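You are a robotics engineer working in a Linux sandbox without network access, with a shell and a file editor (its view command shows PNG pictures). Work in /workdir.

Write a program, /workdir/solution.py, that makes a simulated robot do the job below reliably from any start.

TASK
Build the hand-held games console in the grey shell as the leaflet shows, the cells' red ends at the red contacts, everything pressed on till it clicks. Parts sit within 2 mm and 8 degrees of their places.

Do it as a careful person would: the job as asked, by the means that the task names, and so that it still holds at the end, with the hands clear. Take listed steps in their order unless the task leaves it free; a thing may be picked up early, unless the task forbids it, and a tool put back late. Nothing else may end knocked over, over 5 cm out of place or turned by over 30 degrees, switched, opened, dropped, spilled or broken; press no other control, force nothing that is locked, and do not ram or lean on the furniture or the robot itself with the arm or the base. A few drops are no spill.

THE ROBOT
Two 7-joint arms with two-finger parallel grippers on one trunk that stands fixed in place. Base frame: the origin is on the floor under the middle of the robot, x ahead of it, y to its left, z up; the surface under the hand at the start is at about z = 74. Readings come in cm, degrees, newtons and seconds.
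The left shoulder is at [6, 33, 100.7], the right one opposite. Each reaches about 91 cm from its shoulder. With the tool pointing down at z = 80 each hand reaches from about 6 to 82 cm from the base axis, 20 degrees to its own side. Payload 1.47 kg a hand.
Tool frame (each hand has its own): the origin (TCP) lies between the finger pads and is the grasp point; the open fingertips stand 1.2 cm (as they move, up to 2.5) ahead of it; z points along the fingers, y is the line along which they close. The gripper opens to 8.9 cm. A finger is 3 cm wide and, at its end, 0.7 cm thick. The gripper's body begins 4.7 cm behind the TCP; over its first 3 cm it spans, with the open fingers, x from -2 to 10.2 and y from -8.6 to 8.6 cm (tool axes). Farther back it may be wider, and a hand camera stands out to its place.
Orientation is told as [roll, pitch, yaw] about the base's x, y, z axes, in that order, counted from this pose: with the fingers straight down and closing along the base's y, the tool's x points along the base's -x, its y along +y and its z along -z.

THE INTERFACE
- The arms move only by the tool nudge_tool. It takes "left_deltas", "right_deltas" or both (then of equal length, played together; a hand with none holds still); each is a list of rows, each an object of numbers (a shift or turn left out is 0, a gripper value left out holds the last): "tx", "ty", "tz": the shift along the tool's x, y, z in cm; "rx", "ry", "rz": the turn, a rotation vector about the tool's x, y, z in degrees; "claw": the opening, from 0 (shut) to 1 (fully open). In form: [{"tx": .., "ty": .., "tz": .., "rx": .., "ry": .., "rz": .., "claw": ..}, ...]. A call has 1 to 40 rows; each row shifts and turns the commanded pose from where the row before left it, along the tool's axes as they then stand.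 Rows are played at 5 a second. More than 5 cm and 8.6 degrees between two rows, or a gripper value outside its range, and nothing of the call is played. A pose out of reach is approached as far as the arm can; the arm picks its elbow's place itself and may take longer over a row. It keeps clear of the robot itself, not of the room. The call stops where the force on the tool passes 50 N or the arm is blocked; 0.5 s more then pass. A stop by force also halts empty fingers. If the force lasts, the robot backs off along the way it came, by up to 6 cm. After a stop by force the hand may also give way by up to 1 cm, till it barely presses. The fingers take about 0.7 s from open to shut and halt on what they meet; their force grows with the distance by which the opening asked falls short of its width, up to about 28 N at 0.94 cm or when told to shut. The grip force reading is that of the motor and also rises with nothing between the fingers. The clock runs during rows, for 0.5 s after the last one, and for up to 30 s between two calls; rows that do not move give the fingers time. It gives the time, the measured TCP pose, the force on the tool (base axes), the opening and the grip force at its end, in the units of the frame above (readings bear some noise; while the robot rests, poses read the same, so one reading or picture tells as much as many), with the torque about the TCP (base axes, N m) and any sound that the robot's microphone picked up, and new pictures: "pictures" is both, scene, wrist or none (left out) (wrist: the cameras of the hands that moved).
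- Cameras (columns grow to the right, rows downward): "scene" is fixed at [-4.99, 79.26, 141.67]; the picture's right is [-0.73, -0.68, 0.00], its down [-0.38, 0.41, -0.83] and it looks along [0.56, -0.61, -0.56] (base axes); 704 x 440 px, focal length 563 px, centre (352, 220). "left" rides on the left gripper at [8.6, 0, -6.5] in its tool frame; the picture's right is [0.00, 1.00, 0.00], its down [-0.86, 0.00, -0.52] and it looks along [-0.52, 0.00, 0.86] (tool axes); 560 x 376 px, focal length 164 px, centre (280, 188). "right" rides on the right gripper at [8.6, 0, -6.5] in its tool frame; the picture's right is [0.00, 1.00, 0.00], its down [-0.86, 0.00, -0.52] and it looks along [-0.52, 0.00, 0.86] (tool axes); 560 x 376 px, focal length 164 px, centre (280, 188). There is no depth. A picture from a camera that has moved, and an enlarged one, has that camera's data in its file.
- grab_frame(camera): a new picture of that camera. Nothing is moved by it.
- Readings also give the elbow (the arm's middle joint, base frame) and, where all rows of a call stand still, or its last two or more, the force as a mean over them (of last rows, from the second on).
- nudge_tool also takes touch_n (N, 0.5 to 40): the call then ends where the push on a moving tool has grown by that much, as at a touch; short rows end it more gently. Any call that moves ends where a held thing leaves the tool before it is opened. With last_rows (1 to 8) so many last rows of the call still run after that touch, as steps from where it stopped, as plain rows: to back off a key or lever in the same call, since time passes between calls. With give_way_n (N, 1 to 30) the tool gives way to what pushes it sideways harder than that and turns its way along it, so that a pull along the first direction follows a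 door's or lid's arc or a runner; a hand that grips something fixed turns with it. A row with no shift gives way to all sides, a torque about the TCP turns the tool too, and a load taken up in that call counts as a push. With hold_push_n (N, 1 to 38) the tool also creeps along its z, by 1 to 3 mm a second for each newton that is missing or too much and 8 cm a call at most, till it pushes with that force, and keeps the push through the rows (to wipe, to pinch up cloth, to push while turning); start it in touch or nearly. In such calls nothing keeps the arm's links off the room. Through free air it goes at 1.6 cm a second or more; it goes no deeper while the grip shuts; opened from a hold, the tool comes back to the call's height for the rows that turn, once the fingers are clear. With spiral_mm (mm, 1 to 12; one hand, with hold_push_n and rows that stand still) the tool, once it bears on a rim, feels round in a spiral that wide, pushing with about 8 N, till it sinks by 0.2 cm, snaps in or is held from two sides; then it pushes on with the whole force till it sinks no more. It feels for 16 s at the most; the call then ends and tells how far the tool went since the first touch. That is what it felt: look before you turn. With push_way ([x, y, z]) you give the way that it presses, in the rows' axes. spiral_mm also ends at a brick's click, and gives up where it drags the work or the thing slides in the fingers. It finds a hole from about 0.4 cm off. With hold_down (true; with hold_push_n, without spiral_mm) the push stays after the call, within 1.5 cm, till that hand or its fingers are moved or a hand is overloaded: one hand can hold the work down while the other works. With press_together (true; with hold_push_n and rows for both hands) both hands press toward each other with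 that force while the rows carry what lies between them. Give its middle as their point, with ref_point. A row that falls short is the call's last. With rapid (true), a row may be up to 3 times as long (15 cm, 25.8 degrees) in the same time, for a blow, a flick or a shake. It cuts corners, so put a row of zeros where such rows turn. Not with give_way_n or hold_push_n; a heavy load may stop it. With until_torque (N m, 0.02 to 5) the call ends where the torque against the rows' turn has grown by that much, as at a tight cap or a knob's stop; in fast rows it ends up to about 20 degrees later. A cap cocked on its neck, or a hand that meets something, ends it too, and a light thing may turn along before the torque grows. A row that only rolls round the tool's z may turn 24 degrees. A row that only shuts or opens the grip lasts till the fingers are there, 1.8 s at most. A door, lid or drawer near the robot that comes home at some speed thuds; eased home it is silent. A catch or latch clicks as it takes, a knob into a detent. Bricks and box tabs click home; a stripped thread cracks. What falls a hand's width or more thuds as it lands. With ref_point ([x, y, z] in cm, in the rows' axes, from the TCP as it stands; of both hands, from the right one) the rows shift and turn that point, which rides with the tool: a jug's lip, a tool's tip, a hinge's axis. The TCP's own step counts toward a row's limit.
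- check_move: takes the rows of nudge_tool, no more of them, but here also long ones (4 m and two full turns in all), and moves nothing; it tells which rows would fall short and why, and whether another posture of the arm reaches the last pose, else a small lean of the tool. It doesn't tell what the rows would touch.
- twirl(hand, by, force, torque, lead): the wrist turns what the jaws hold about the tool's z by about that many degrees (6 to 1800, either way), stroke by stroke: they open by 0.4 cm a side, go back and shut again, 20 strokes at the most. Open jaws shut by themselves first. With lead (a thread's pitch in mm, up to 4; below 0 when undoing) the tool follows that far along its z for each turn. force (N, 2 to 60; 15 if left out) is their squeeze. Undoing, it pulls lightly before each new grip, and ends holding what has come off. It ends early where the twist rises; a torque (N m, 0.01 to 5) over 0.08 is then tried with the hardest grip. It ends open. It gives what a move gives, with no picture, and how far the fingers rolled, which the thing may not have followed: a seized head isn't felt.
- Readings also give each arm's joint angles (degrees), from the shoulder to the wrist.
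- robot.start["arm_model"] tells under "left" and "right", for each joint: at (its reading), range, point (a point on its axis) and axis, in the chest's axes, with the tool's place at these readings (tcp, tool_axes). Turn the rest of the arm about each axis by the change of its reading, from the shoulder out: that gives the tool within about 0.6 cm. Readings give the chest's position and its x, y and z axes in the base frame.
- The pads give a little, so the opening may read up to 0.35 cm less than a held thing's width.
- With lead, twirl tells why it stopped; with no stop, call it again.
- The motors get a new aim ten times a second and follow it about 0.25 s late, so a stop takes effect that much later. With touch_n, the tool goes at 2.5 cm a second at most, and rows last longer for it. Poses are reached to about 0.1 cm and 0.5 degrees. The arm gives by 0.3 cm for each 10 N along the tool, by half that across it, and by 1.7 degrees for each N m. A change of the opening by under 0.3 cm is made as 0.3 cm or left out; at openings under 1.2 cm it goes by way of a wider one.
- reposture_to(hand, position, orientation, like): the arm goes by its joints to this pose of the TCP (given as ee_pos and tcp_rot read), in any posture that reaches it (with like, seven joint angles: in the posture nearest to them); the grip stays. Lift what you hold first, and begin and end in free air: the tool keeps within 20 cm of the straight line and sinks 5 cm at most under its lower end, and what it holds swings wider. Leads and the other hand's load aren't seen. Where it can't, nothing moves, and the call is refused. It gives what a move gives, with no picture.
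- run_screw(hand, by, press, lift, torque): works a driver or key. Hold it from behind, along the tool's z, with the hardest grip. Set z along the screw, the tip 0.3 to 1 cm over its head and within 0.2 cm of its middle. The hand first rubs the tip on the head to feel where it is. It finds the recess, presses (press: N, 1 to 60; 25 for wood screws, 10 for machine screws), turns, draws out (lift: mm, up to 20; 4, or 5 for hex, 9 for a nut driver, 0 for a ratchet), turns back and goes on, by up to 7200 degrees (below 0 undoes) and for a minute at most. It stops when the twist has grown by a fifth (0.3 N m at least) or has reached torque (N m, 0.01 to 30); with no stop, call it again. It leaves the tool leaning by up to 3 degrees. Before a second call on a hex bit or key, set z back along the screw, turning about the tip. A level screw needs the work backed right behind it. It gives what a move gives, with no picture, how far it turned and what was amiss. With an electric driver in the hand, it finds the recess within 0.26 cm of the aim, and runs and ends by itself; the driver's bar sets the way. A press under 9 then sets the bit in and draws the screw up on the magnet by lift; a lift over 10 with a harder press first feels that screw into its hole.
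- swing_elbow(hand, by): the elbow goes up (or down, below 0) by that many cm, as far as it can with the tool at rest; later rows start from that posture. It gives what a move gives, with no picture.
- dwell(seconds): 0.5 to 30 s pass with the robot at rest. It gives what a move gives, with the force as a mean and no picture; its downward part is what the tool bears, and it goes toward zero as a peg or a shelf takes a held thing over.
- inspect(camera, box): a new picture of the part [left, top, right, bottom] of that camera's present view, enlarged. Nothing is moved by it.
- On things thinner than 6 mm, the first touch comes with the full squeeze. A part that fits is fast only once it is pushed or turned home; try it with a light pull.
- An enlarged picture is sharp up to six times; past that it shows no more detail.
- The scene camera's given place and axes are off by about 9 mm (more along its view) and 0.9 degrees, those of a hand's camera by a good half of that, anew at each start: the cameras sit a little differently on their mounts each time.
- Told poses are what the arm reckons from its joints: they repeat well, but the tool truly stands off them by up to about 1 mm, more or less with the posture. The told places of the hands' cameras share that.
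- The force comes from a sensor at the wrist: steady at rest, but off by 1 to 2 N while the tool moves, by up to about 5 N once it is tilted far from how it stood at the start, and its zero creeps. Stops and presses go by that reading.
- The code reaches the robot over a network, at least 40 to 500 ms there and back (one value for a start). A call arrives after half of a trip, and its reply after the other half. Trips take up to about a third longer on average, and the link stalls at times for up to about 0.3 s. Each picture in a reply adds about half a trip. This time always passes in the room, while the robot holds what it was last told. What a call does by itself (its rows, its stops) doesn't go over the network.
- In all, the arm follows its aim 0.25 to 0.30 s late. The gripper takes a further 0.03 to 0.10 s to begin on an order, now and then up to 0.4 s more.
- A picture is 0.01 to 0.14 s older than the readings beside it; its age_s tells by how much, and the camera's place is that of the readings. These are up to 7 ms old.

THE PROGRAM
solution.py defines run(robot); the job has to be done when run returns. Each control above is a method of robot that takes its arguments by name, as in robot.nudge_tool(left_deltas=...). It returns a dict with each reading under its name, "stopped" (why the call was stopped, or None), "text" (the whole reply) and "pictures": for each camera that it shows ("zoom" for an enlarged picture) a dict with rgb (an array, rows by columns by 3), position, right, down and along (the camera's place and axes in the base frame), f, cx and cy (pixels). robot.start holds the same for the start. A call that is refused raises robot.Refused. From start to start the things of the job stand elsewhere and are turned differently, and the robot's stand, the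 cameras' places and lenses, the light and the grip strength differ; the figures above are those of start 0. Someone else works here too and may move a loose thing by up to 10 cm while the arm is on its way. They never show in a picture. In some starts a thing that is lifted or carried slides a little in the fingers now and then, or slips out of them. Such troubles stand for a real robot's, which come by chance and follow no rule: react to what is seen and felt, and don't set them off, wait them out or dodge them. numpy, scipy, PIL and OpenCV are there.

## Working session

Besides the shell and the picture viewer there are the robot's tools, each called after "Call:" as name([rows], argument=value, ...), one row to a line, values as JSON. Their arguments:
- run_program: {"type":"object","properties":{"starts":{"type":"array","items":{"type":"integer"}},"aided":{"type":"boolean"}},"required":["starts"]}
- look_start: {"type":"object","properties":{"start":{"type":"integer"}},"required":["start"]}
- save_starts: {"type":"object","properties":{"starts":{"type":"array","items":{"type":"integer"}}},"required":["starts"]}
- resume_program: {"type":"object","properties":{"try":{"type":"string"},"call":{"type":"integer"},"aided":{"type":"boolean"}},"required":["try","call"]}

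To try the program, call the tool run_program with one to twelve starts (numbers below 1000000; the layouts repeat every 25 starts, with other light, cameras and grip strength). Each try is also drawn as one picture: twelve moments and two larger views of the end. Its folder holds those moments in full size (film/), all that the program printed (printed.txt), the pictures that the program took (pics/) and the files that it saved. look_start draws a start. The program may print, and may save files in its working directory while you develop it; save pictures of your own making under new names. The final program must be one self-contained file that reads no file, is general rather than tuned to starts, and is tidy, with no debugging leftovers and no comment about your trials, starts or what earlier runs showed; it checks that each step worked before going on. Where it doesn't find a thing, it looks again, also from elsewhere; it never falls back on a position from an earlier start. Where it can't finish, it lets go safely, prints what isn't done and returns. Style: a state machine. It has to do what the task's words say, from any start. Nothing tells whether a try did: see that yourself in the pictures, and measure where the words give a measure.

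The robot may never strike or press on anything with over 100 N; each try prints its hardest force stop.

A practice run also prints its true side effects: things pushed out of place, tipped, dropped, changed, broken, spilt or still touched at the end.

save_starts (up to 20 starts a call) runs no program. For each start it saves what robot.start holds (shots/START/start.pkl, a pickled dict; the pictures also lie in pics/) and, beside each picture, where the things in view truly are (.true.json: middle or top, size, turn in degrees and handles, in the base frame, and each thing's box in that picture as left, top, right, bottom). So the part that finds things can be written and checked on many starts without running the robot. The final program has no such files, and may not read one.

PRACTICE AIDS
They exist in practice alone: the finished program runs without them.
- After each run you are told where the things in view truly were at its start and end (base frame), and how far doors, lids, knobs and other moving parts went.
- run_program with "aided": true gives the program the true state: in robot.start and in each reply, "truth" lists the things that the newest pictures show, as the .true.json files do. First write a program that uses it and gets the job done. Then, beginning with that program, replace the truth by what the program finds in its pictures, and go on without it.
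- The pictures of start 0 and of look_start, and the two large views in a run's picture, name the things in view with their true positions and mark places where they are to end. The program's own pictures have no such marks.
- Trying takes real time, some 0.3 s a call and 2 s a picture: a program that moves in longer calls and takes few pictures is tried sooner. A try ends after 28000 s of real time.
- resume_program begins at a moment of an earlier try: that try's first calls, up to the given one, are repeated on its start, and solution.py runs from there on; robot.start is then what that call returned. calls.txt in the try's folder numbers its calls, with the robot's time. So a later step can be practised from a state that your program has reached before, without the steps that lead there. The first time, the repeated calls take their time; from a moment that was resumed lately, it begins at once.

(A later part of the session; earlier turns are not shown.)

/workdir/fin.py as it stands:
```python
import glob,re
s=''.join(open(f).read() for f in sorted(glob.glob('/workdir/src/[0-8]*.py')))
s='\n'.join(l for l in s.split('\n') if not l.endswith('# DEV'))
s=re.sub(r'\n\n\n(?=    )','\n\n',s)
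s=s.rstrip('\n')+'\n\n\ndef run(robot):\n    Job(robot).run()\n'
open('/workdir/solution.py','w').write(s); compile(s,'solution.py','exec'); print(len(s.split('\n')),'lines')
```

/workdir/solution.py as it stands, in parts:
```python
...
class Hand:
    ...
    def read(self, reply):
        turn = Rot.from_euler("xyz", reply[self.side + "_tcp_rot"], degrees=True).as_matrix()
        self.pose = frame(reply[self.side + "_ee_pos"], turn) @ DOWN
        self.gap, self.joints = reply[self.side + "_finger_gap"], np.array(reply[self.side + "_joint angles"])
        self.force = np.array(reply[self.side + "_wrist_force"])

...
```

```bash
cd /workdir && rm -rf src_v4 && cp -r src src_v4 && python fin.py && (python -m pyflakes solution.py 2>&1 | head) ; grep -nE "DEV|note\(|dbg|open\(|pickle|truth|show\(|sys\.|report|print" solution.py; awk 'length>150' solution.py | wc -l; python - <<'E'
import ast,re
s=open('/workdir/solution.py').read(); t=ast.parse(s)
names=[n.name for n in ast.walk(t) if isinstance(n,(ast.FunctionDef,ast.ClassDef))]
names+=[x.id for n in t.body if isinstance(n,ast.Assign) for tg in n.targets for x in ast.walk(tg) if isinstance(x,ast.Name)]
print('unused:',[n for n in set(names) if len(re.findall(r'\b%s\b'%n,s))<2])
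for f in ast.walk(t):
    if isinstance(f,ast.FunctionDef):
        st={x.id for x in ast.walk(f) if isinstance(x,ast.Name) and isinstance(x.ctx,ast.Store)}; ld={x.id for x in ast.walk(f) if isinstance(x,ast.Name) and isinstance(x.ctx,ast.Load)}
        ar={a.arg for a in f.args.args}
        u=(st|ar)-ld-{'_','self'}
        if u: print(f.name,u)
E
grep -n "#" solution.py | grep -v "# ----" | cut -c1-170
```

```text
1773 lines
python3.13: No module named pyflakes
896:    def footprint(self):
977:            return not self.inland.any() or self.inland[self.grid.cell(carry(base, thing.footprint()))].min() > 0
1004:        return distances(carry(thing.base, thing.footprint()), self.blocks(thing)).min() < 0.3
1215:        spots = [thing.footprint().max(0) * (u, v, 0) for u, v in itertools.product((0, 0.6, -0.6), repeat=2)]
1220:            swept = np.vstack([carry(thing.base, thing.footprint()) + t * pull[:3, 3] for t in np.linspace(0.2, 1, 10)])
1240:            points = spots[:, None] + carry(spin("z", turn), shell.footprint())
1757:        print("The console is built.")
1760:        print("Not done:", ", ".join(step.title for step in self.steps))
1768:            print("A hand could not be taken clear:", mishap)
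0
unused: []
blobs {'view'}
57:# An upright prism with rounded corners. wall > 0 makes it hollow. Letters in edges name the
58:# lines that show: t(op rim), b(ottom rim), s(ides), i(nner top rim).
256:# How a part is taken: turns of the hand (0 closes along y), middle and width of the grip, height of the fingertips,
257:# their least height when the hand leans, how far the grip may then be shifted along the part, and how far it may lean sideways.
268:# Grips for a part that is only moved or tipped over, where there are others than the grip that seats it.
283:# The leaflet's steps: what goes in, on which part, where on that part, how far above its seat it first meets something,
284:# and whether it clicks home (the boards only rest on their pins).
438:# name, log(red / green), log(blue / green), log brightness (all against the table), spread of hue and of brightness
734:# What a hand holds: the part, its base in the tool's axes, and the opening of the fingers on it.
923:        self.refuted = []       # places where a close picture didn't show the part that was expected
1048:# hold is the tool's pose in the axes of the part's base; goal is where that base is to go. Without a grip, the part is dragged.
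1269:SAG = 0.05              # a held part hangs a little low, so it shows this much too near the camera
1289:        self.like = None        # which of its like turns the part takes on its seat; None while it is only being moved
1374:        if thing.name == "pad":     # its turn shows in the edges of its cross alone
```

```bash
cd /workdir && ls && grep -n "blobs(" src/*.py && wc -l solution.py
```

```text
__pycache__
cal006.pkl
dev
dims.py
dims2.py
elb.py
fallback_v2.py
fallback_v3.py
fin.py
ins.py
lay.py
lib.py
mk.sh
mont.py
ortho.py
pics
poses006.pkl
poses006b.pkl
rectv.py
res.py
runs
shots
showshots.py
sift.py
sl.sh
solution.py
src
src_v1
src_v2
src_v3
src_v4
start0
t.py
t2.py
t3.py
tl.sh
v
src/45_find.py:86:def blobs(view, grid, labels, kind, stance):
src/45_find.py:154:        for seed in blobs(view, grid, labels, kind, stance):
src/45_find.py:175:    seeds = [blobs(view, grid, grid.colours(view), kind, stance) for view in views]
1772 solution.py
```

```bash
cd /workdir && sed -n 80,110p src/45_find.py && cat fin.py
```

```text
def grown(mask, cells):
    return cv2.dilate(mask.astype("u1"), cv2.getStructuringElement(cv2.MORPH_ELLIPSE, (2 * cells + 1,) * 2)) > 0


def blobs(view, grid, labels, kind, stance):
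    """Places that hold about as much of the part's main colour as the part would."""
    reach = norm(carry(kind.stances[stance], kind.hull)[:, :2], axis=1).max()
    sigma = 0.6 * reach / grid.pitch
    probe = Grid((-3 * reach,) * 2, (3 * reach,) * 2, grid.pitch, 0)
    expected = cv2.GaussianBlur((probe.draw(kind, kind.stances[stance], np.array([0, 0, 25.0])) == 1).astype("f"), (0, 0), sigma).max()
    share = cv2.GaussianBlur(among(labels, kind.paint[0][0]), (0, 0), sigma, borderType=cv2.BORDER_CONSTANT) / expected
    peaks = (share == ndimage.maximum_filter(share, int(2 * sigma) + 1)) & (share > 0.3) & (share < min(2, 0.97 / expected))
    return [grid.place(*at) for at in np.argwhere(peaks)]


def match(view, kind, poses, window):
    """For each of these poses of the part, how well its colours can fit within the window, and the shift that it takes."""
    eye, hull = view.pose[:3, 3], np.array([carry(pose, kind.hull) for pose in poses]).reshape(-1, 3)
    level = (hull[:, 2].min() + hull[:, 2].max()) / 2
    flat = eye[:2] + (hull[:, :2] - eye[:2]) * (level - eye[2]) / (hull[:, 2:] - eye[2])
    pitch = max(0.07, kind.radius / 36)
    low, high, n = flat.min(0) - 6 * pitch, flat.max(0) + 6 * pitch, int(window / pitch)
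    stamp = Grid(low, high, pitch, level)
    labels = Grid(low - n * pitch, high + (n + 1e-6) * pitch, pitch, level).colours(view)
    masks = [among(labels, colours) + np.float32(0.55) * (labels == UNSEEN) for colours, _ in kind.paint]
    masks.insert(0, (1 + among(labels, ["table"]) - among(labels, kind.paint[0][0][:1])) / 2)
    found = []
    for pose in poses:
        canvas = stamp.draw(kind, pose, eye)
import glob,re
s=''.join(open(f).read() for f in sorted(glob.glob('/workdir/src/[0-8]*.py')))
s='\n'.join(l for l in s.split('\n') if not l.endswith('# DEV'))
s=re.sub(r'\n\n\n(?=    )','\n\n',s)
s=s.rstrip('\n')+'\n\n\ndef run(robot):\n    Job(robot).run()\n'
open('/workdir/solution.py','w').write(s); compile(s,'solution.py','exec'); print(len(s.split('\n')),'lines')
```

```bash
cd /workdir && sed -n 1,600p solution.py
```

```text
"""Builds the hand-held games console in its grey shell, in the leaflet's order."""
import itertools
import math
from collections import namedtuple

import cv2
import numpy as np
from numpy.linalg import inv, norm
from scipy import ndimage
from scipy.spatial.transform import Rotation as Rot


# ---------------------------------------------------------------- geometry

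def frame(at=(0, 0, 0), turn=None):
    T = np.eye(4)
    T[:3, 3] = at
    if turn is not None:
        T[:3, :3] = turn
    return T


def spin(axis, degrees):
    return frame(turn=Rot.from_euler(axis, degrees, degrees=True).as_matrix())


def shift(x=0.0, y=0.0, z=0.0):
    return frame((x, y, z))


def raised(pose, height):
    return shift(z=height) @ pose


def twist(d):
    return frame(d[:3], Rot.from_rotvec(d[3:]).as_matrix())


def carry(T, points):
    return np.asarray(points, float) @ T[:3, :3].T + T[:3, 3]


def heading(v):
    return math.degrees(math.atan2(v[1], v[0]))


def angle_between(A, B):
    return math.degrees(Rot.from_matrix(A[:3, :3].T @ B[:3, :3]).magnitude())


def wrap(degrees):
    return (degrees + 180) % 360 - 180


# ---------------------------------------------------------------- solid models

# An upright prism with rounded corners. wall > 0 makes it hollow. Letters in edges name the
# lines that show: t(op rim), b(ottom rim), s(ides), i(nner top rim).
Prism = namedtuple("Prism", "x y hx hy r z0 z1 edges wall", defaults=("ts", 0.0))
FACETS = np.array([(math.cos(a), math.sin(a)) for a in np.arange(8) * math.pi / 8])
CORNERS = np.array([(1, 1), (-1, 1), (-1, -1), (1, -1)])


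def rod(x, y, r, z0, z1, edges="ts"):
    return Prism(x, y, r, r, r, z0, z1, edges)


def outline(hx, hy, r, step):
    """Points round a rounded rectangle, and the outward normals there."""
    points, normals = [], []
    centres = CORNERS * (hx - r, hy - r)
    for k in range(4):
        n = int(max(r * math.pi / 2 / step, 4)) if r > 0.14 else 0
        for a in (k + (np.arange(n) + 0.5) / max(n, 1)) * math.pi / 2:
            normals.append((math.cos(a), math.sin(a)))
            points.append(centres[k] + r * np.array(normals[-1]))
        side = np.round((-math.sin(k * math.pi / 2), math.cos(k * math.pi / 2)))
        run = centres[(k + 1) % 4] - centres[k]
        n = math.ceil(norm(run) / step - 0.01)
        for t in (np.arange(n) + 0.5) / max(n, 1):
            normals.append(side)
            points.append(centres[k] + r * side + t * run)
    return np.array(points), np.array(normals)


def corners(p):
    """Points that span a prism."""
    a = np.radians([0, 30, 60, 90])
    arc = np.c_[np.cos(a), np.sin(a)] * p.r + (p.hx - p.r, p.hy - p.r)
    plan = np.unique(np.vstack([arc * c for c in CORNERS]).round(3), axis=0) + (p.x, p.y)
    return np.vstack([np.c_[plan, np.full(len(plan), z)] for z in {p.z0, p.z1}])


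class Body:
    """Prisms that give edge points for fitting and that hide what lies behind them."""

    def __init__(self, prisms, step=0.3, keep=None):
        self.prisms, self.step, self.keep = prisms, step, keep
        rims = []
        for k, p in enumerate(prisms):
            for letter, z, inset in (("t", p.z1, 0), ("b", p.z0, 0), ("i", p.z1, p.wall)):
                if letter in p.edges:
                    xy, n = outline(p.hx - inset, p.hy - inset, max(p.r - inset, 0), step)
                    one = np.ones(len(xy))
                    rims.append(np.c_[xy + (p.x, p.y), z * one, -n[:, 1], n[:, 0], 0 * one, k * one, ord(letter) * one])
        self.rims = np.vstack(rims) if rims else np.zeros((0, 8))
        s = np.array([p[:7] + (p.wall,) for p in prisms if p.z1 - p.z0 > 0.03])
        mid = np.c_[s[:, :2] @ FACETS.T, (s[:, 5] + s[:, 6]) / 2]
        core = (s[:, 2:4] - s[:, 4:5]) @ np.abs(FACETS.T)
        self.hollow = s[:, 7] > 0
        self.outer = mid, np.c_[core + 0.97 * s[:, 4:5] - 0.015, (s[:, 6] - s[:, 5]) / 2 - 0.01]
        cavity = np.c_[core + s[:, 4:5] - s[:, 7:8] + 0.015, np.full(len(s), 99.0)]
        self.inner = mid[self.hollow], cavity[self.hollow]

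    def edges(self, eye):
        """Edge points and their tangents, with the sides as they stand out for this eye."""
        rows = [self.rims]
        for k, p in enumerate(self.prisms):
            if "s" not in p.edges:
                continue
            n = max(2, int((p.z1 - p.z0) / self.step * (2 if p.r == p.hx else 1)))
            z = p.z0 + (np.arange(n) + 0.5) / n * (p.z1 - p.z0)
            for corner, side in itertools.product(CORNERS, (1, -1)):
                centre = corner * (p.hx - p.r, p.hy - p.r) + (p.x, p.y)
                v = eye[:2] - centre
                if norm(v) > p.r + 0.3:
                    a = math.atan2(v[1], v[0]) + side * math.acos(p.r / norm(v))
                    c, s = math.cos(a), math.sin(a)
                    if c * corner[0] > 0 and s * corner[1] > 0:
                        rows.append([(centre[0] + p.r * c, centre[1] + p.r * s, h, 0, 0, 1, k, 0) for h in z])
        rows = np.vstack(rows)
        return rows[self.keep(rows)] if self.keep else rows

    def hides(self, points, eye):
        start = np.c_[points[:, :2] @ FACETS.T, points[:, 2]].astype("f")
        ray = np.r_[FACETS @ eye[:2], eye[2]].astype("f") - start
        rate = 1 / np.where(np.abs(ray) < 1e-6, 1e-6, ray)[:, None]

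        def span(mid, half):
            t, w = (mid.astype("f") - start[:, None]) * rate, half.astype("f") * np.abs(rate)
            return (t - w).max(2).clip(0, None), (t + w).min(2).clip(None, 1)

        enter, leave = span(*self.outer)
        hit = enter < leave
        if self.hollow.any():
            a, b = span(*self.inner)
            hit[:, self.hollow] &= (enter[:, self.hollow] < a) | (leave[:, self.hollow] > b)
        return hit.any(1)


# ---------------------------------------------------------------- the kit

def ring(x, y, r, z):
    return rod(x, y, r, z, z, "t")


class Kind:
    """A sort of part: its shape, its colours (main colour first), the turn after which it looks the same (0: round),
    and the stances, besides upright, in which it can rest on a table, with their tilts."""

    def __init__(self, prisms, paint, turn=360, step=0.2, **tilts):
        self.body, self.turn = Body(prisms, step), turn
        self.paint = [(colours.split(), [corners(p) for p in patches]) for colours, patches in paint.items()]
        self.hull = np.vstack([corners(p) for p in prisms])
        self.height, self.radius = self.hull[:, 2].max(), norm(self.hull[:, :2], axis=1).max()
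        self.stances = dict(upright=np.eye(4), **{stance: self.resting(spin("y", tilt)) for stance, tilt in tilts.items()})

    def resting(self, turn):
        points = carry(turn, self.hull)
        return frame(-np.r_[(points.min(0) + points.max(0))[:2] / 2, points[:, 2].min()]) @ turn

    def standing(self, pose):
        """The stance nearest to this pose, and the base on which the part then stands."""
        stance = min(self.stances, key=lambda name: abs(math.acos(self.stances[name][2, 2]) - math.acos(np.clip(pose[2, 2], -1, 1))))
        rolls = range(0, 360, 2) if stance == "lying" else [0]
        return stance, max((pose @ spin("z", roll) @ inv(self.stances[stance]) for roll in rolls), key=lambda base: base[2, 2])

    def period(self, stance):
        return 360 if stance == "lying" else self.turn


def shell_kind():
    prisms, posts = [], [(4.2, 3.4), (-4.2, 3.4), (3.9, 0), (-3.9, 0)]
    prisms += [Prism(0, 1.7, 5.5, 2.9, 0.5, 0, 2.3, "tb", 0.4), Prism(0, 1.7, 5.26, 2.66, 0.26, 2.3, 2.6, "ti", 0.16)]
    for x in (-8.5, 8.5):
        prisms += [Prism(x, 0, 2.8, 4.6, 1, 0, 2.3, "tbs", 0.4), Prism(x, 0, 2.56, 4.36, 0.76, 2.3, 2.6, "ti", 0.16)]
        posts += [(x + 1.6, 3.3), (x - 1.6, 3.3), (x + 1.3, -3.3), (x - 1.3, -3.3)]
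    floor = [Prism(x, 0, 0.4, 2.81, 0, 0.22, 0.22, "t") for x in (-8.5, 8.5)]
    return Kind(prisms + floor + [rod(x, y, 0.35, 0.3, 2.3, "t") for x, y in posts], {"dark": prisms}, step=0.3)


def key_board_kind(colour, side, switches):
    board, stick = Prism(0, 0, 2.2, 3.9, 0.4, 0, 0.15, "tb"), rod(0, 2.2, 0.24, 1.5, 2.55, "s")
    headers = [Prism(x, 1.4, 0.13, 1.09, 0, 0.15, 1) for x in (-2.01, 2.01)]
    box, ball = Prism(0, 2.2, 0.8, 0.8, 0, 0.15, 1.16, "tbs"), ring(0, 2.2, 0.58, 1.2)
    keys = [Prism(x, y, 0.57, 0.57, 0, 0.15, 0.45, "tb") for x, y in switches]
    stems = [rod(x, y, 0.235, 0.5, 1, "s") for x, y in switches]
    holes = [ring(1.6 * side, 3.3, 0.19, 0.15), ring(-1.3 * side, -3.3, 0.19, 0.15)]
    return Kind([board, box, ball, stick, *headers, *keys, *stems, *holes],
                {colour: [board], "light dark cream orange red": [box, *keys], "dark cream yellow": [*headers, ball, stick]})


def main_board_kind():
    board, ports = Prism(0, 0, 4.8, 2.3, 0.4, 0, 0.15, "tb"), [Prism(3.1, y, 0.72, 0.66, 0, 0.15, 0.82, "tb") for y in (0.8, -0.8)]
    sockets = [Prism(0, 1.3, 1.81, 0.42, 0, 0.15, 0.74, "tbs"), Prism(-0.4, -1.3, 1.41, 0.42, 0, 0.15, 0.74, "tbs")]
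    return Kind([board, *ports, *sockets, ring(-4.2, 1.7, 0.19, 0.15), ring(3.9, -1.7, 0.19, 0.15)],
                {"green": [board], "dark green cream yellow": sockets, "light dark": ports})


def module_kind():
    board, sink = Prism(0, 0, 2, 1.8, 0.2, 0.55, 0.68, "tb"), Prism(0.4, 0, 1.1, 1.1, 0, 0.68, 1.35)
    chip, fins = Prism(-1.39, 0, 0.4, 0.65, 0, 0.68, 0.78, "t"), sink._replace(z0=sink.z1)
    return Kind([board, sink, chip], {"blue": [board], "dark light": [chip], "light dark blue": [sink], "light dark": [fins]}, step=0.12)


def cover_kind(colour, *holes):
    lid, holes = Prism(0, 0, 2.8, 4.6, 1, 0, 1.85, "tbs"), [ring(x, y, r, 1.85) for x, y, r in holes]
    return Kind([lid, *holes], {colour: [lid], "table dark green": holes})


def plain_kind(colour, prisms, **options):
    return Kind(prisms, {colour: prisms}, **options)


def button_kind(colour):
    prisms = [rod(0, 0, 0.775, 0, 0.635, "tbs"), rod(0, 0, 0.64, 0.635, 1.69), rod(0, 0, 0.5, 1.69, 1.88, "t"), ring(0, 0, 0.33, 0)]
    return plain_kind(colour, prisms, turn=0, step=0.1, lying=97, inverted=180)


def pad_kind():
    arms = [Prism(0, 0, hx, hy, 0, 1.55, 1.9, "t") for hx, hy in ((1.08, 0.385), (0.385, 1.08))]
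    kind = plain_kind("dark", [rod(0, 0, 1.59, 0, 0.64, "tbs"), rod(0, 0, 1.35, 0.64, 1.54), *arms], turn=90, step=0.12, lying=104, inverted=180)
    kind.body.keep = lambda rows: np.abs(rows[:, :2]).max(1) > 0.4
    return kind


def cell_kind():
    can, tip = rod(0, 0, 0.9, -3.23, 2.2, "tbs"), rod(0, 0, 0.91, 2.2, 3.18)
    kind = Kind([can, tip, ring(0, 0, 0.46, 3.26)], {"teal": [can], "red": [tip]}, turn=0, step=0.15, lying=90)
    del kind.stances["upright"]
    return kind


KINDS = dict(
    shell=shell_kind(), cell=cell_kind(), main=main_board_kind(), module=module_kind(),
    white=key_board_kind("light", -1, [(0, -1.6)]), purple=key_board_kind("purple", 1, [(0.9, -0.7), (-0.9, -2.1)]),
    yellow=button_kind("yellow"), red=button_kind("red"), pad=pad_kind(),
    orange=cover_kind("orange", (0, 2.2, 0.725), (0, -1.6, 1.43)),
    cream=cover_kind("cream light", (0, 2.2, 0.725), (0.9, -0.7, 0.725), (-0.9, -2.1, 0.725)),
    screen=plain_kind("dark", [Prism(0, 0, 5.5, 2.9, 0.5, 0, 1.86, "tbs"), Prism(0, 0, 4.65, 2.42, 0, 1.88, 1.88, "t"),
                               Prism(0, 0, 4.48, 2.26, 0, 1.88, 1.88, "t")], turn=180),
    cap=plain_kind("dark", [rod(0, 0, 0.98, 0, 0.1, "b"), rod(0, 0, 0.95, 0.92, 1.52, "tbs"), rod(0, 0, 0.83, 1.52, 1.64, "t")],
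                   turn=0, step=0.1, lying=90, inverted=180),
    rest=plain_kind("light teal red", [Prism(0, 0, 4.2, 2.8, 0, 0, 0.4, "tb")], turn=180))

# How a part is taken: turns of the hand (0 closes along y), middle and width of the grip, height of the fingertips,
# their least height when the hand leans, how far the grip may then be shifted along the part, and how far it may lean sideways.
Grip = namedtuple("Grip", "turns x y width tip floor slide roll", defaults=(0.0, 0))
ALONG_Y, ALONG_X, ANY_WAY = (0, 180), (90, 270), tuple(range(0, 360, 15))
GRIPS = dict(
    shell=Grip(ALONG_Y, 0, 1.7, 5.8, 0.8, 0.3, 2.0, 6), cell=Grip(ALONG_Y, 0, 0, 1.82, 0.52, 0.15, 1.0, 6),
    main=Grip(ALONG_Y, -0.2, 0, 3.44, 0.3, 0.22, 0.4), module=Grip(ALONG_Y, 0.2, 0, 2.2, 0.8, 0.74),
    white=Grip(ALONG_X, 0, 1.2, 4.28, 0.42, 0.22), purple=Grip(ALONG_X, 0, 1.2, 4.28, 0.42, 0.22),
    yellow=Grip(ANY_WAY, 0, 0, 1.3, 0.8, 0.3), red=Grip(ANY_WAY, 0, 0, 1.3, 0.8, 0.3), pad=Grip(ANY_WAY, 0, 0, 2.7, 0.78, 0.3),
    orange=Grip(ALONG_X, 0, 0, 5.6, 0.6, 0.15, 2.0, 6), cream=Grip(ALONG_X, 0, 0, 5.6, 0.6, 0.15, 2.0, 6),
    screen=Grip(ALONG_Y, 0, 0, 5.8, 0.6, 0.15, 2.5, 6), cap=Grip(ANY_WAY, 0, 0, 1.9, 0.55, 0.2))

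# Grips for a part that is only moved or tipped over, where there are others than the grip that seats it.
LYING_BUTTON = [Grip(ALONG_Y, -0.45, 0, 1.55, 0.2, 0.12), Grip(ALONG_X, 0, 0, 1.95, 0.2, 0.12)]
INVERTED_BUTTON = [Grip(ANY_WAY, 0, 0, 1.55, 0.8, 0.7)]
KEY_BOARD = [GRIPS["white"], Grip(ALONG_Y, 0, 2.2, 1.6, 0.42, 0.25)]
SHIFTING_GRIPS = {
    ("yellow", "lying"): LYING_BUTTON, ("yellow", "inverted"): INVERTED_BUTTON,
    ("red", "lying"): LYING_BUTTON, ("red", "inverted"): INVERTED_BUTTON,
    ("cap", "lying"): [Grip(ALONG_Y, -0.1, 0, 1.95, 0.2, 0.12), Grip(ALONG_X, 0, 0, 1.64, 0.2, 0.12)],
    ("cap", "inverted"): [Grip(ANY_WAY, 0, 0, 1.95, 0.2, 0.15)],
    ("pad", "lying"): [Grip(ALONG_Y, -0.3, 0, 3.18, 0.6, 0.3)], ("pad", "inverted"): [Grip(ANY_WAY, 0, 0, 3.18, 0.8, 0.7)],
    ("cell", "lying"): [GRIPS["cell"], Grip(ALONG_X, 0, 0, 6.49, 0.3, 0.15)],
    ("main", "upright"): [GRIPS["main"], *(Grip(ALONG_X, 1.0, y, 5.63, 0.3, 0.22) for y in (1.15, -1.15))],
    ("white", "upright"): KEY_BOARD, ("purple", "upright"): KEY_BOARD,
    ("module", "upright"): [Grip(ALONG_Y, 0, 0, 3.6, 0.15, 0.1), Grip(ALONG_X, 0, 0, 4.0, 0.15, 0.1), GRIPS["module"]]}

# The leaflet's steps: what goes in, on which part, where on that part, how far above its seat it first meets something,
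# and whether it clicks home (the boards only rest on their pins).
Step = namedtuple("Step", "title kind parent seat entry clicks")
STEPS = [
    Step("left cell", "cell", "shell", shift(-8.5, 0, 0.28) @ spin("z", 90), 2.4, True),
    Step("right cell", "cell", "shell", shift(8.5, 0, 0.28) @ spin("z", 90), 2.4, True),
    Step("main board", "main", "shell", shift(0, 1.7, 2.3), 0.5, False),
    Step("computer module", "module", "main", shift(0, 0, 0.25), 0.5, True),
    Step("white key board", "white", "shell", shift(-8.5, 0, 2.3), 0.5, False),
    Step("purple key board", "purple", "shell", shift(8.5, 0, 2.3), 0.5, False),
    Step("yellow button", "yellow", "purple", shift(-0.9, -2.1, 0.45), 0.6, True),
    Step("red button", "red", "purple", shift(0.9, -0.7, 0.45), 0.6, True),
    Step("direction pad", "pad", "white", shift(0, -1.6, 0.45), 0.6, True),
    Step("orange grip cover", "orange", "shell", shift(-8.5, 0, 2.3), 2.7, True),
    Step("cream grip cover", "cream", "shell", shift(8.5, 0, 2.3), 2.7, True),
    Step("screen cover", "screen", "shell", shift(0, 1.7, 2.3), 1.9, True),
< truncated lines 299-322 >
... return v[..., :2] / np.maximum(v[..., 2:], 0.1) * self.f + self.centre, v[..., 2]

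    def shows(self, points, blinds=(), margin=3):
        uv, depth = self.project(points)
        ok = (depth > 1) & (uv > margin).all(1) & (uv < self.size - 1 - margin).all(1)
        for body, pose in [*self.blinds, *blinds]:
            if ok.any():
                back = inv(pose)
                ok[ok] = ~body.hides(carry(back, points[ok]), carry(back, self.pose[:3, 3]))
        return ok


class Edges:
    """How strong an edge the picture has across each visible edge point of a body."""

    def __init__(self, view, body, pose, reach, blinds=()):
        rows = body.edges(carry(inv(pose), view.pose[:3, 3]))
        points = carry(pose, rows[:, :3])
        ok = view.shows(points, [(body, pose), *blinds])
        self.rows, self.points = rows[ok], points[ok]
        self.count = len(self.points)
        if not self.count:
            return
        self.uv, depth = view.project(self.points)
        along = view.project(self.points + 0.01 * self.rows[:, 3:6] @ pose[:3, :3].T)[0] - self.uv
        along /= norm(along, axis=1)[:, None] + 1e-9
        self.normal = along[:, ::-1] * (1, -1)
        slope = np.c_[self.normal * view.f, -(self.normal * (self.uv - view.centre)).sum(1)] / depth[:, None]
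        self.slope = slope @ view.pose[:3, :3].T
        self.scale = float(np.median(norm(self.slope, axis=1)))
        self.half = int(np.clip(reach * self.scale, 5, 120))
        line = self.uv[:, None] + np.arange(-self.half - 2, self.half + 3)[:, None] * self.normal[:, None]
        profile = 0
        for side in (-3, -1.5, 0, 1.5, 3):
            at = (line + side * min(1, self.scale / 25) * along[:, None]).astype("f")
            profile = profile + cv2.remap(view.tones, at, None, cv2.INTER_LINEAR, borderMode=cv2.BORDER_REPLICATE) / 5
        rise = norm(profile[:, 2:] - profile[:, :-2], axis=2) / 2
        a, b, c = rise[:, :-2], rise[:, 1:-1], rise[:, 2:]
        self.strength = (b >= a) * (b > c) * b ** 2 / (b ** 2 + (2.5 * view.grain) ** 2)
        self.strength *= np.sqrt(b / (ndimage.maximum_filter1d(b, 9, axis=1) + 1e-9))
        self.strength[b < 1.3 * view.grain] = 0
        self.offset = np.arange(-self.half, self.half + 1) + (a - c) / np.minimum(2 * (a - 2 * b + c), -1e-9)

    def jacobian(self, pivot):
        """Pixels that each point moves across its edge for a small twist in the pivot's axes."""
        axes = pivot[:3, :3]
        return np.c_[self.slope @ axes, np.cross(self.points - pivot[:3, 3], self.slope) @ axes]

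    def match(self, moved, width):
        """Offset and weight of the likeliest edge for each point, once it has moved so far."""
        weight = self.strength * np.exp(-0.5 * ((self.offset - moved[:, None]) / width) ** 2)
        pick = np.arange(self.count), weight.argmax(1)
        return self.offset[pick], weight[pick]


def scan(terms, spans):
    """The twist on a grid within the spans that brings most points of the (edges, jacobian) terms onto edges."""
    travel = spans * np.sqrt((np.vstack([jacobian for _, jacobian in terms]) ** 2).mean(0))
    pitch = 2.0
    while np.prod(2 * np.round(travel / pitch) + 1) > 16000:
        pitch *= 1.15
    grid = np.array(list(itertools.product(*[np.arange(-n, n + 1) * s / max(n, 1)
                                             for s, n in zip(spans, np.round(travel / pitch))])), "f")
    k, score = np.arange(-int(2 * pitch), int(2 * pitch) + 1), 0
    for edges, jacobian in terms:
        every = max(1, edges.count * len(terms) // 260)
        near = ndimage.grey_dilation(edges.strength[::every], structure=-0.5 * (k[None] / pitch) ** 2, mode="constant")
        near = np.pad(near - 0.7 * near.mean(1, keepdims=True), ((0, 0), (1, 1))).astype("f")
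        index = (grid @ jacobian[::every].T.astype("f") + edges.half + 1.5).astype(np.int32).clip(0, near.shape[1] - 1)
        score = score + near.ravel()[index + np.arange(len(near), dtype=np.int32) * near.shape[1]].mean(1)
    return grid[score.argmax()].astype(float), pitch


def settle(terms, stiffness, bias, widths):
    """Robust least squares over (edges, jacobian) terms, held toward bias by the stiffness."""
    step = np.zeros(len(stiffness))
    for width in widths:
        A, b = np.diag(stiffness), stiffness * bias
        for edges, jacobian in terms:
            offset, weight = edges.match(jacobian @ step, width)
            A, b = A + (jacobian.T * weight) @ jacobian, b + jacobian.T @ (weight * offset)
        step = np.linalg.solve(A, b)
    return step


Fit = namedtuple("Fit", "pose score count")


def fit(views, body, pose, pivot, spans, slack, blinds=()):
    """Moves the body onto the pictures' edges, in the pivot's axes (cm and degrees).

    It is searched for within the spans; slack tells how far each way of moving is plausible.
    """
    def terms_at(place, axes, reach):
        found = [Edges(view, body, place, reach, blinds) for view in views]
        return [(edges, edges.jacobian(axes)) for edges in found if edges.count >= 10]

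    units = np.array([1, 1, 1, *[math.pi / 180] * 3])
    spans, stiffness = np.array(spans) * units, 4 / (np.array(slack) * units + 1e-6) ** 2
    terms = terms_at(pose, pivot, 1.3 * norm(spans[:3]) + 4 * norm(spans[3:]))
    if not terms:
        return Fit(pose, 0.0, 0)
    total, pitch = scan(terms, spans)
    for widths in ((pitch, pitch, 2.0, 1.5), (1.5, 1.2, 1.0, 1.0), ()):
        here = pivot @ twist(total)
        moved = here @ inv(pivot) @ pose
        terms = terms_at(moved, frame(here[:3, 3], pivot[:3, :3]), 3 * pitch / terms[0][0].scale)
        if not terms:
            return Fit(pose, 0.0, 0)
        total = total + settle(terms, stiffness, -total, widths)
    weights = np.concatenate([edges.match(np.zeros(edges.count), 1.2)[1] for edges, _ in terms])
    return Fit(moved, float(weights.mean()), len(weights))


# ---------------------------------------------------------------- finding parts by colour

# name, log(red / green), log(blue / green), log brightness (all against the table), spread of hue and of brightness
SWATCHES = [("table", 0, 0, -0.1, 0.04, 0.7), ("table", 0.015, 0.015, -0.75, 0.04, 0.35),
            ("dark", 0.1, 0.125, -0.6, 0.045, 0.6), ("dark", 0.07, 0.08, -1.7, 0.08, 0.35), ("dark", 0.02, 0.26, -1.4, 0.07, 0.4),
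            ("light", 0.135, 0.04, 0.2, 0.04, 0.45), ("light", 0.11, 0.08, 0.7, 0.04, 0.3), ("cream", 0.17, -0.06, 0.2, 0.04, 0.7),
            ("green", -0.2, -0.24, -0.7, 0.11, 0.7), ("green", -0.65, -0.45, -1, 0.18, 0.7),
            ("teal", -0.7, -0.02, -0.3, 0.17, 1), ("teal", -0.3, 0, -0.3, 0.08, 1),
            ("blue", -0.15, 0.65, -0.6, 0.2, 0.7), ("blue", 0, 0.38, -0.3, 0.1, 0.5),
            ("purple", 0.65, 0.95, -0.6, 0.22, 1), ("purple", 0.38, 0.5, -0.4, 0.12, 1),
            ("red", 1.15, 0.02, -0.5, 0.22, 1), ("red", 0.58, 0.05, -0.5, 0.12, 1),
            ("yellow", 0.31, -1.15, -0.2, 0.2, 1), ("yellow", 0.26, -0.55, -0.1, 0.11, 1),
            ("orange", 0.8, -1.05, -0.5, 0.2, 1), ("orange", 0.6, -0.5, -0.4, 0.13, 1)]
COLOURS = sorted({swatch[0] for swatch in SWATCHES}) + ["unseen"]
TABLE, UNSEEN = COLOURS.index("table"), COLOURS.index("unseen")


def hues(view):
    r, g, b = np.log(cv2.GaussianBlur(view.rgb.astype("f"), (0, 0), 1.0) + 6).transpose(2, 0, 1)
    return np.dstack([r - g, b - g, (r + g + b) / 3])


def table_hue(view):
    """The commonest colour of a picture that shows mostly table."""
    pixels = hues(view)[::3, ::3].reshape(-1, 3)
    for width in (0.1, 0.04):
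        pixels = pixels[norm(pixels[:, :2] - np.median(pixels[:, :2], 0), axis=1) < width]
    return np.median(pixels, 0)


def colour_labels(view):
    h = hues(view) - view.table.astype("f")
    plain = h[..., 2][norm(h[..., :2], axis=2) < 0.04]
    if plain.size > 5000:
        h[..., 2] -= np.median(plain)
    cost = [((h[..., 0] - u) ** 2 + (h[..., 1] - v) ** 2) / spread ** 2 + ((h[..., 2] - light) / span) ** 2 + 1.5 * math.log(spread)
            for _, u, v, light, spread, span in SWATCHES]
    return np.array([COLOURS.index(swatch[0]) for swatch in SWATCHES], "u1")[np.argmin(cost, 0)]


class Grid:
    """Square cells on a level plane; arrays over it are indexed by y, then x."""

    def __init__(self, low, high, pitch, z):
        self.low, self.pitch, self.z = np.array(low, float), pitch, z
        self.shape = tuple(np.ceil((np.array(high) - low) / pitch).astype(int)[::-1] + 1)

    def place(self, iy, ix):
        return np.stack([self.low[0] + self.pitch * ix, self.low[1] + self.pitch * iy, self.z + 0.0 * ix], -1)

    def cell(self, points):
        index = np.round((points[..., :2] - self.low) / self.pitch).astype(int)
        return index[..., 1].clip(0, self.shape[0] - 1), index[..., 0].clip(0, self.shape[1] - 1)

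    def colours(self, view):
        if view.labels is None:
            view.labels = colour_labels(view)
        points = self.place(*np.indices(self.shape)).reshape(-1, 3)
        ok = view.shows(points, margin=0)
        u, v = view.project(points[ok])[0].round().astype(int).T
        labels = np.full(len(points), UNSEEN, "u1")
        labels[ok] = view.labels[v, u]
        return labels.reshape(self.shape)

    def draw(self, kind, pose, eye):
        """The part's patches of paint, numbered from 1, as this eye sees them against the plane."""
        canvas = np.zeros(self.shape, "u1")
        for k, (_, patches) in enumerate(kind.paint, 1):
            for patch in patches:
                p = carry(pose, patch) - eye
                flat = eye[:2] + p[:, :2] * (self.z - eye[2]) / p[:, 2:]
                cv2.fillConvexPoly(canvas, cv2.convexHull(((flat - self.low) / self.pitch * 16).astype(np.int32)), k, shift=4)
        return canvas


def among(labels, colours):
    return np.isin(labels, [COLOURS.index(c) for c in colours]).astype("f")


def grown(mask, cells):
    return cv2.dilate(mask.astype("u1"), cv2.getStructuringElement(cv2.MORPH_ELLIPSE, (2 * cells + 1,) * 2)) > 0


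def blobs(view, grid, labels, kind, stance):
    """Places that hold about as much of the part's main colour as the part would."""
    reach = norm(carry(kind.stances[stance], kind.hull)[:, :2], axis=1).max()
    sigma = 0.6 * reach / grid.pitch
    probe = Grid((-3 * reach,) * 2, (3 * reach,) * 2, grid.pitch, 0)
    expected = cv2.GaussianBlur((probe.draw(kind, kind.stances[stance], np.array([0, 0, 25.0])) == 1).astype("f"), (0, 0), sigma).max()
    share = cv2.GaussianBlur(among(labels, kind.paint[0][0]), (0, 0), sigma, borderType=cv2.BORDER_CONSTANT) / expected
    peaks = (share == ndimage.maximum_filter(share, int(2 * sigma) + 1)) & (share > 0.3) & (share < min(2, 0.97 / expected))
    return [grid.place(*at) for at in np.argwhere(peaks)]


def match(view, kind, poses, window):
    """For each of these poses of the part, how well its colours can fit within the window, and the shift that it takes."""
    eye, hull = view.pose[:3, 3], np.array([carry(pose, kind.hull) for pose in poses]).reshape(-1, 3)
    level = (hull[:, 2].min() + hull[:, 2].max()) / 2
    flat = eye[:2] + (hull[:, :2] - eye[:2]) * (level - eye[2]) / (hull[:, 2:] - eye[2])
    pitch = max(0.07, kind.radius / 36)
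    low, high, n = flat.min(0) - 6 * pitch, flat.max(0) + 6 * pitch, int(window / pitch)
    stamp = Grid(low, high, pitch, level)
    labels = Grid(low - n * pitch, high + (n + 1e-6) * pitch, pitch, level).colours(view)
    masks = [among(labels, colours) + np.float32(0.55) * (labels == UNSEEN) for colours, _ in kind.paint]
    masks.insert(0, (1 + among(labels, ["table"]) - among(labels, kind.paint[0][0][:1])) / 2)
    found = []
    for pose in poses:
        canvas = stamp.draw(kind, pose, eye)
        regions = [grown(canvas, 5) & ~grown(canvas, 1)] + [canvas == k for k in range(1, len(masks))]
        weights = np.sqrt([region.sum() for region in regions])
        score = sum(w * np.log(cv2.matchTemplate(mask, region.astype("f"), cv2.TM_CCORR).clip(0, None) / w ** 2 + 0.03)
                    for mask, region, w in zip(masks, regions, weights) if w) / weights.sum()
        iy, ix = np.unravel_index(score.argmax(), score.shape)
        found.append((math.exp(score.max()), shift((ix - n) * pitch, (iy - n) * pitch)))
    return found


def placings(view, kind, stance, spot, window, least=0.55):
    """The one or two places and turns near the spot at which the part's colours fit best."""
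    turns = np.arange(0, kind.period(stance) or 1, 6 if kind.radius > 8 else 10)
    bases = [frame(spot) @ spin("z", turn) for turn in turns]
    scores, moves = zip(*match(view, kind, [base @ kind.stances[stance] for base in bases], window))
    order = np.argsort(scores)[::-1]
    rivals = [k for k in order if abs(wrap(turns[k] - turns[order[0]])) > 60 and scores[k] > 0.93 * scores[order[0]]]
    return [moves[k] @ bases[k] for k in [order[0]] + rivals[:1] if scores[k] > least]


Sighting = namedtuple("Sighting", "score kind stance base edge")


def trace(view, kind, stance, base):
    """Fits the part's edges as it rests about on this base, and rates the outcome by edges and colours."""
    rest, turn = kind.stances[stance], 6 if kind.period(stance) else 0
    span = 0.9 if kind is KINDS["cell"] else 0.3
    found = fit([view], kind.body, base @ rest, base, (span, 0.3, 0, 0, 0, turn), (1, 1, 0, 0, 0, 2 * turn))
    score = match(view, kind, [found.pose], 0.15)[0][0] * found.score ** 0.25
    return Sighting(score, kind, stance, found.pose @ inv(rest), found.score)


def sightings(view, looks, table, low=(15, -60), high=(105, 66)):
    """Everything in the picture that looks like one of these (kind, stance) pairs on the table."""
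    grid = Grid(low, high, 0.25, table + 1)
    labels = grid.colours(view)
    rows, columns = np.nonzero(labels != UNSEEN)
    if not len(rows):
        return []
    grid = Grid(grid.place(rows.min(), columns.min())[:2], high, grid.pitch, grid.z)
    labels, seen = labels[rows.min():rows.max() + 1, columns.min():columns.max() + 1], []
    eye = view.pose[:3, 3]
    for kind, stance in looks:
        middle = table + carry(kind.stances[stance], kind.hull)[:, 2].max() / 2
        for seed in blobs(view, grid, labels, kind, stance):
            spot = np.r_[eye[:2] + (seed[:2] - eye[:2]) * (middle - eye[2]) / (seed[2] - eye[2]), table]
            seen += [trace(view, kind, stance, base) for base in placings(view, kind, stance, spot, 0.7 + 0.35 * kind.radius)]
    return seen


SLANTS = [np.eye(4)] + [spin("z", way) @ spin("y", slant) @ spin("z", -way) for slant in (14, 29, 46) for way in range(0, 360, 45)]


def crossing(eyes, points):
    """The point nearest to the rays from the eyes through the points, and how far it misses them."""
    rays = (points - eyes) / norm(points - eyes, axis=1)[:, None]
    across = np.eye(3) - rays[:, :, None] * rays[:, None]
    point = np.linalg.solve(across.sum(0), np.einsum("kij,kj->i", across, eyes))
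```

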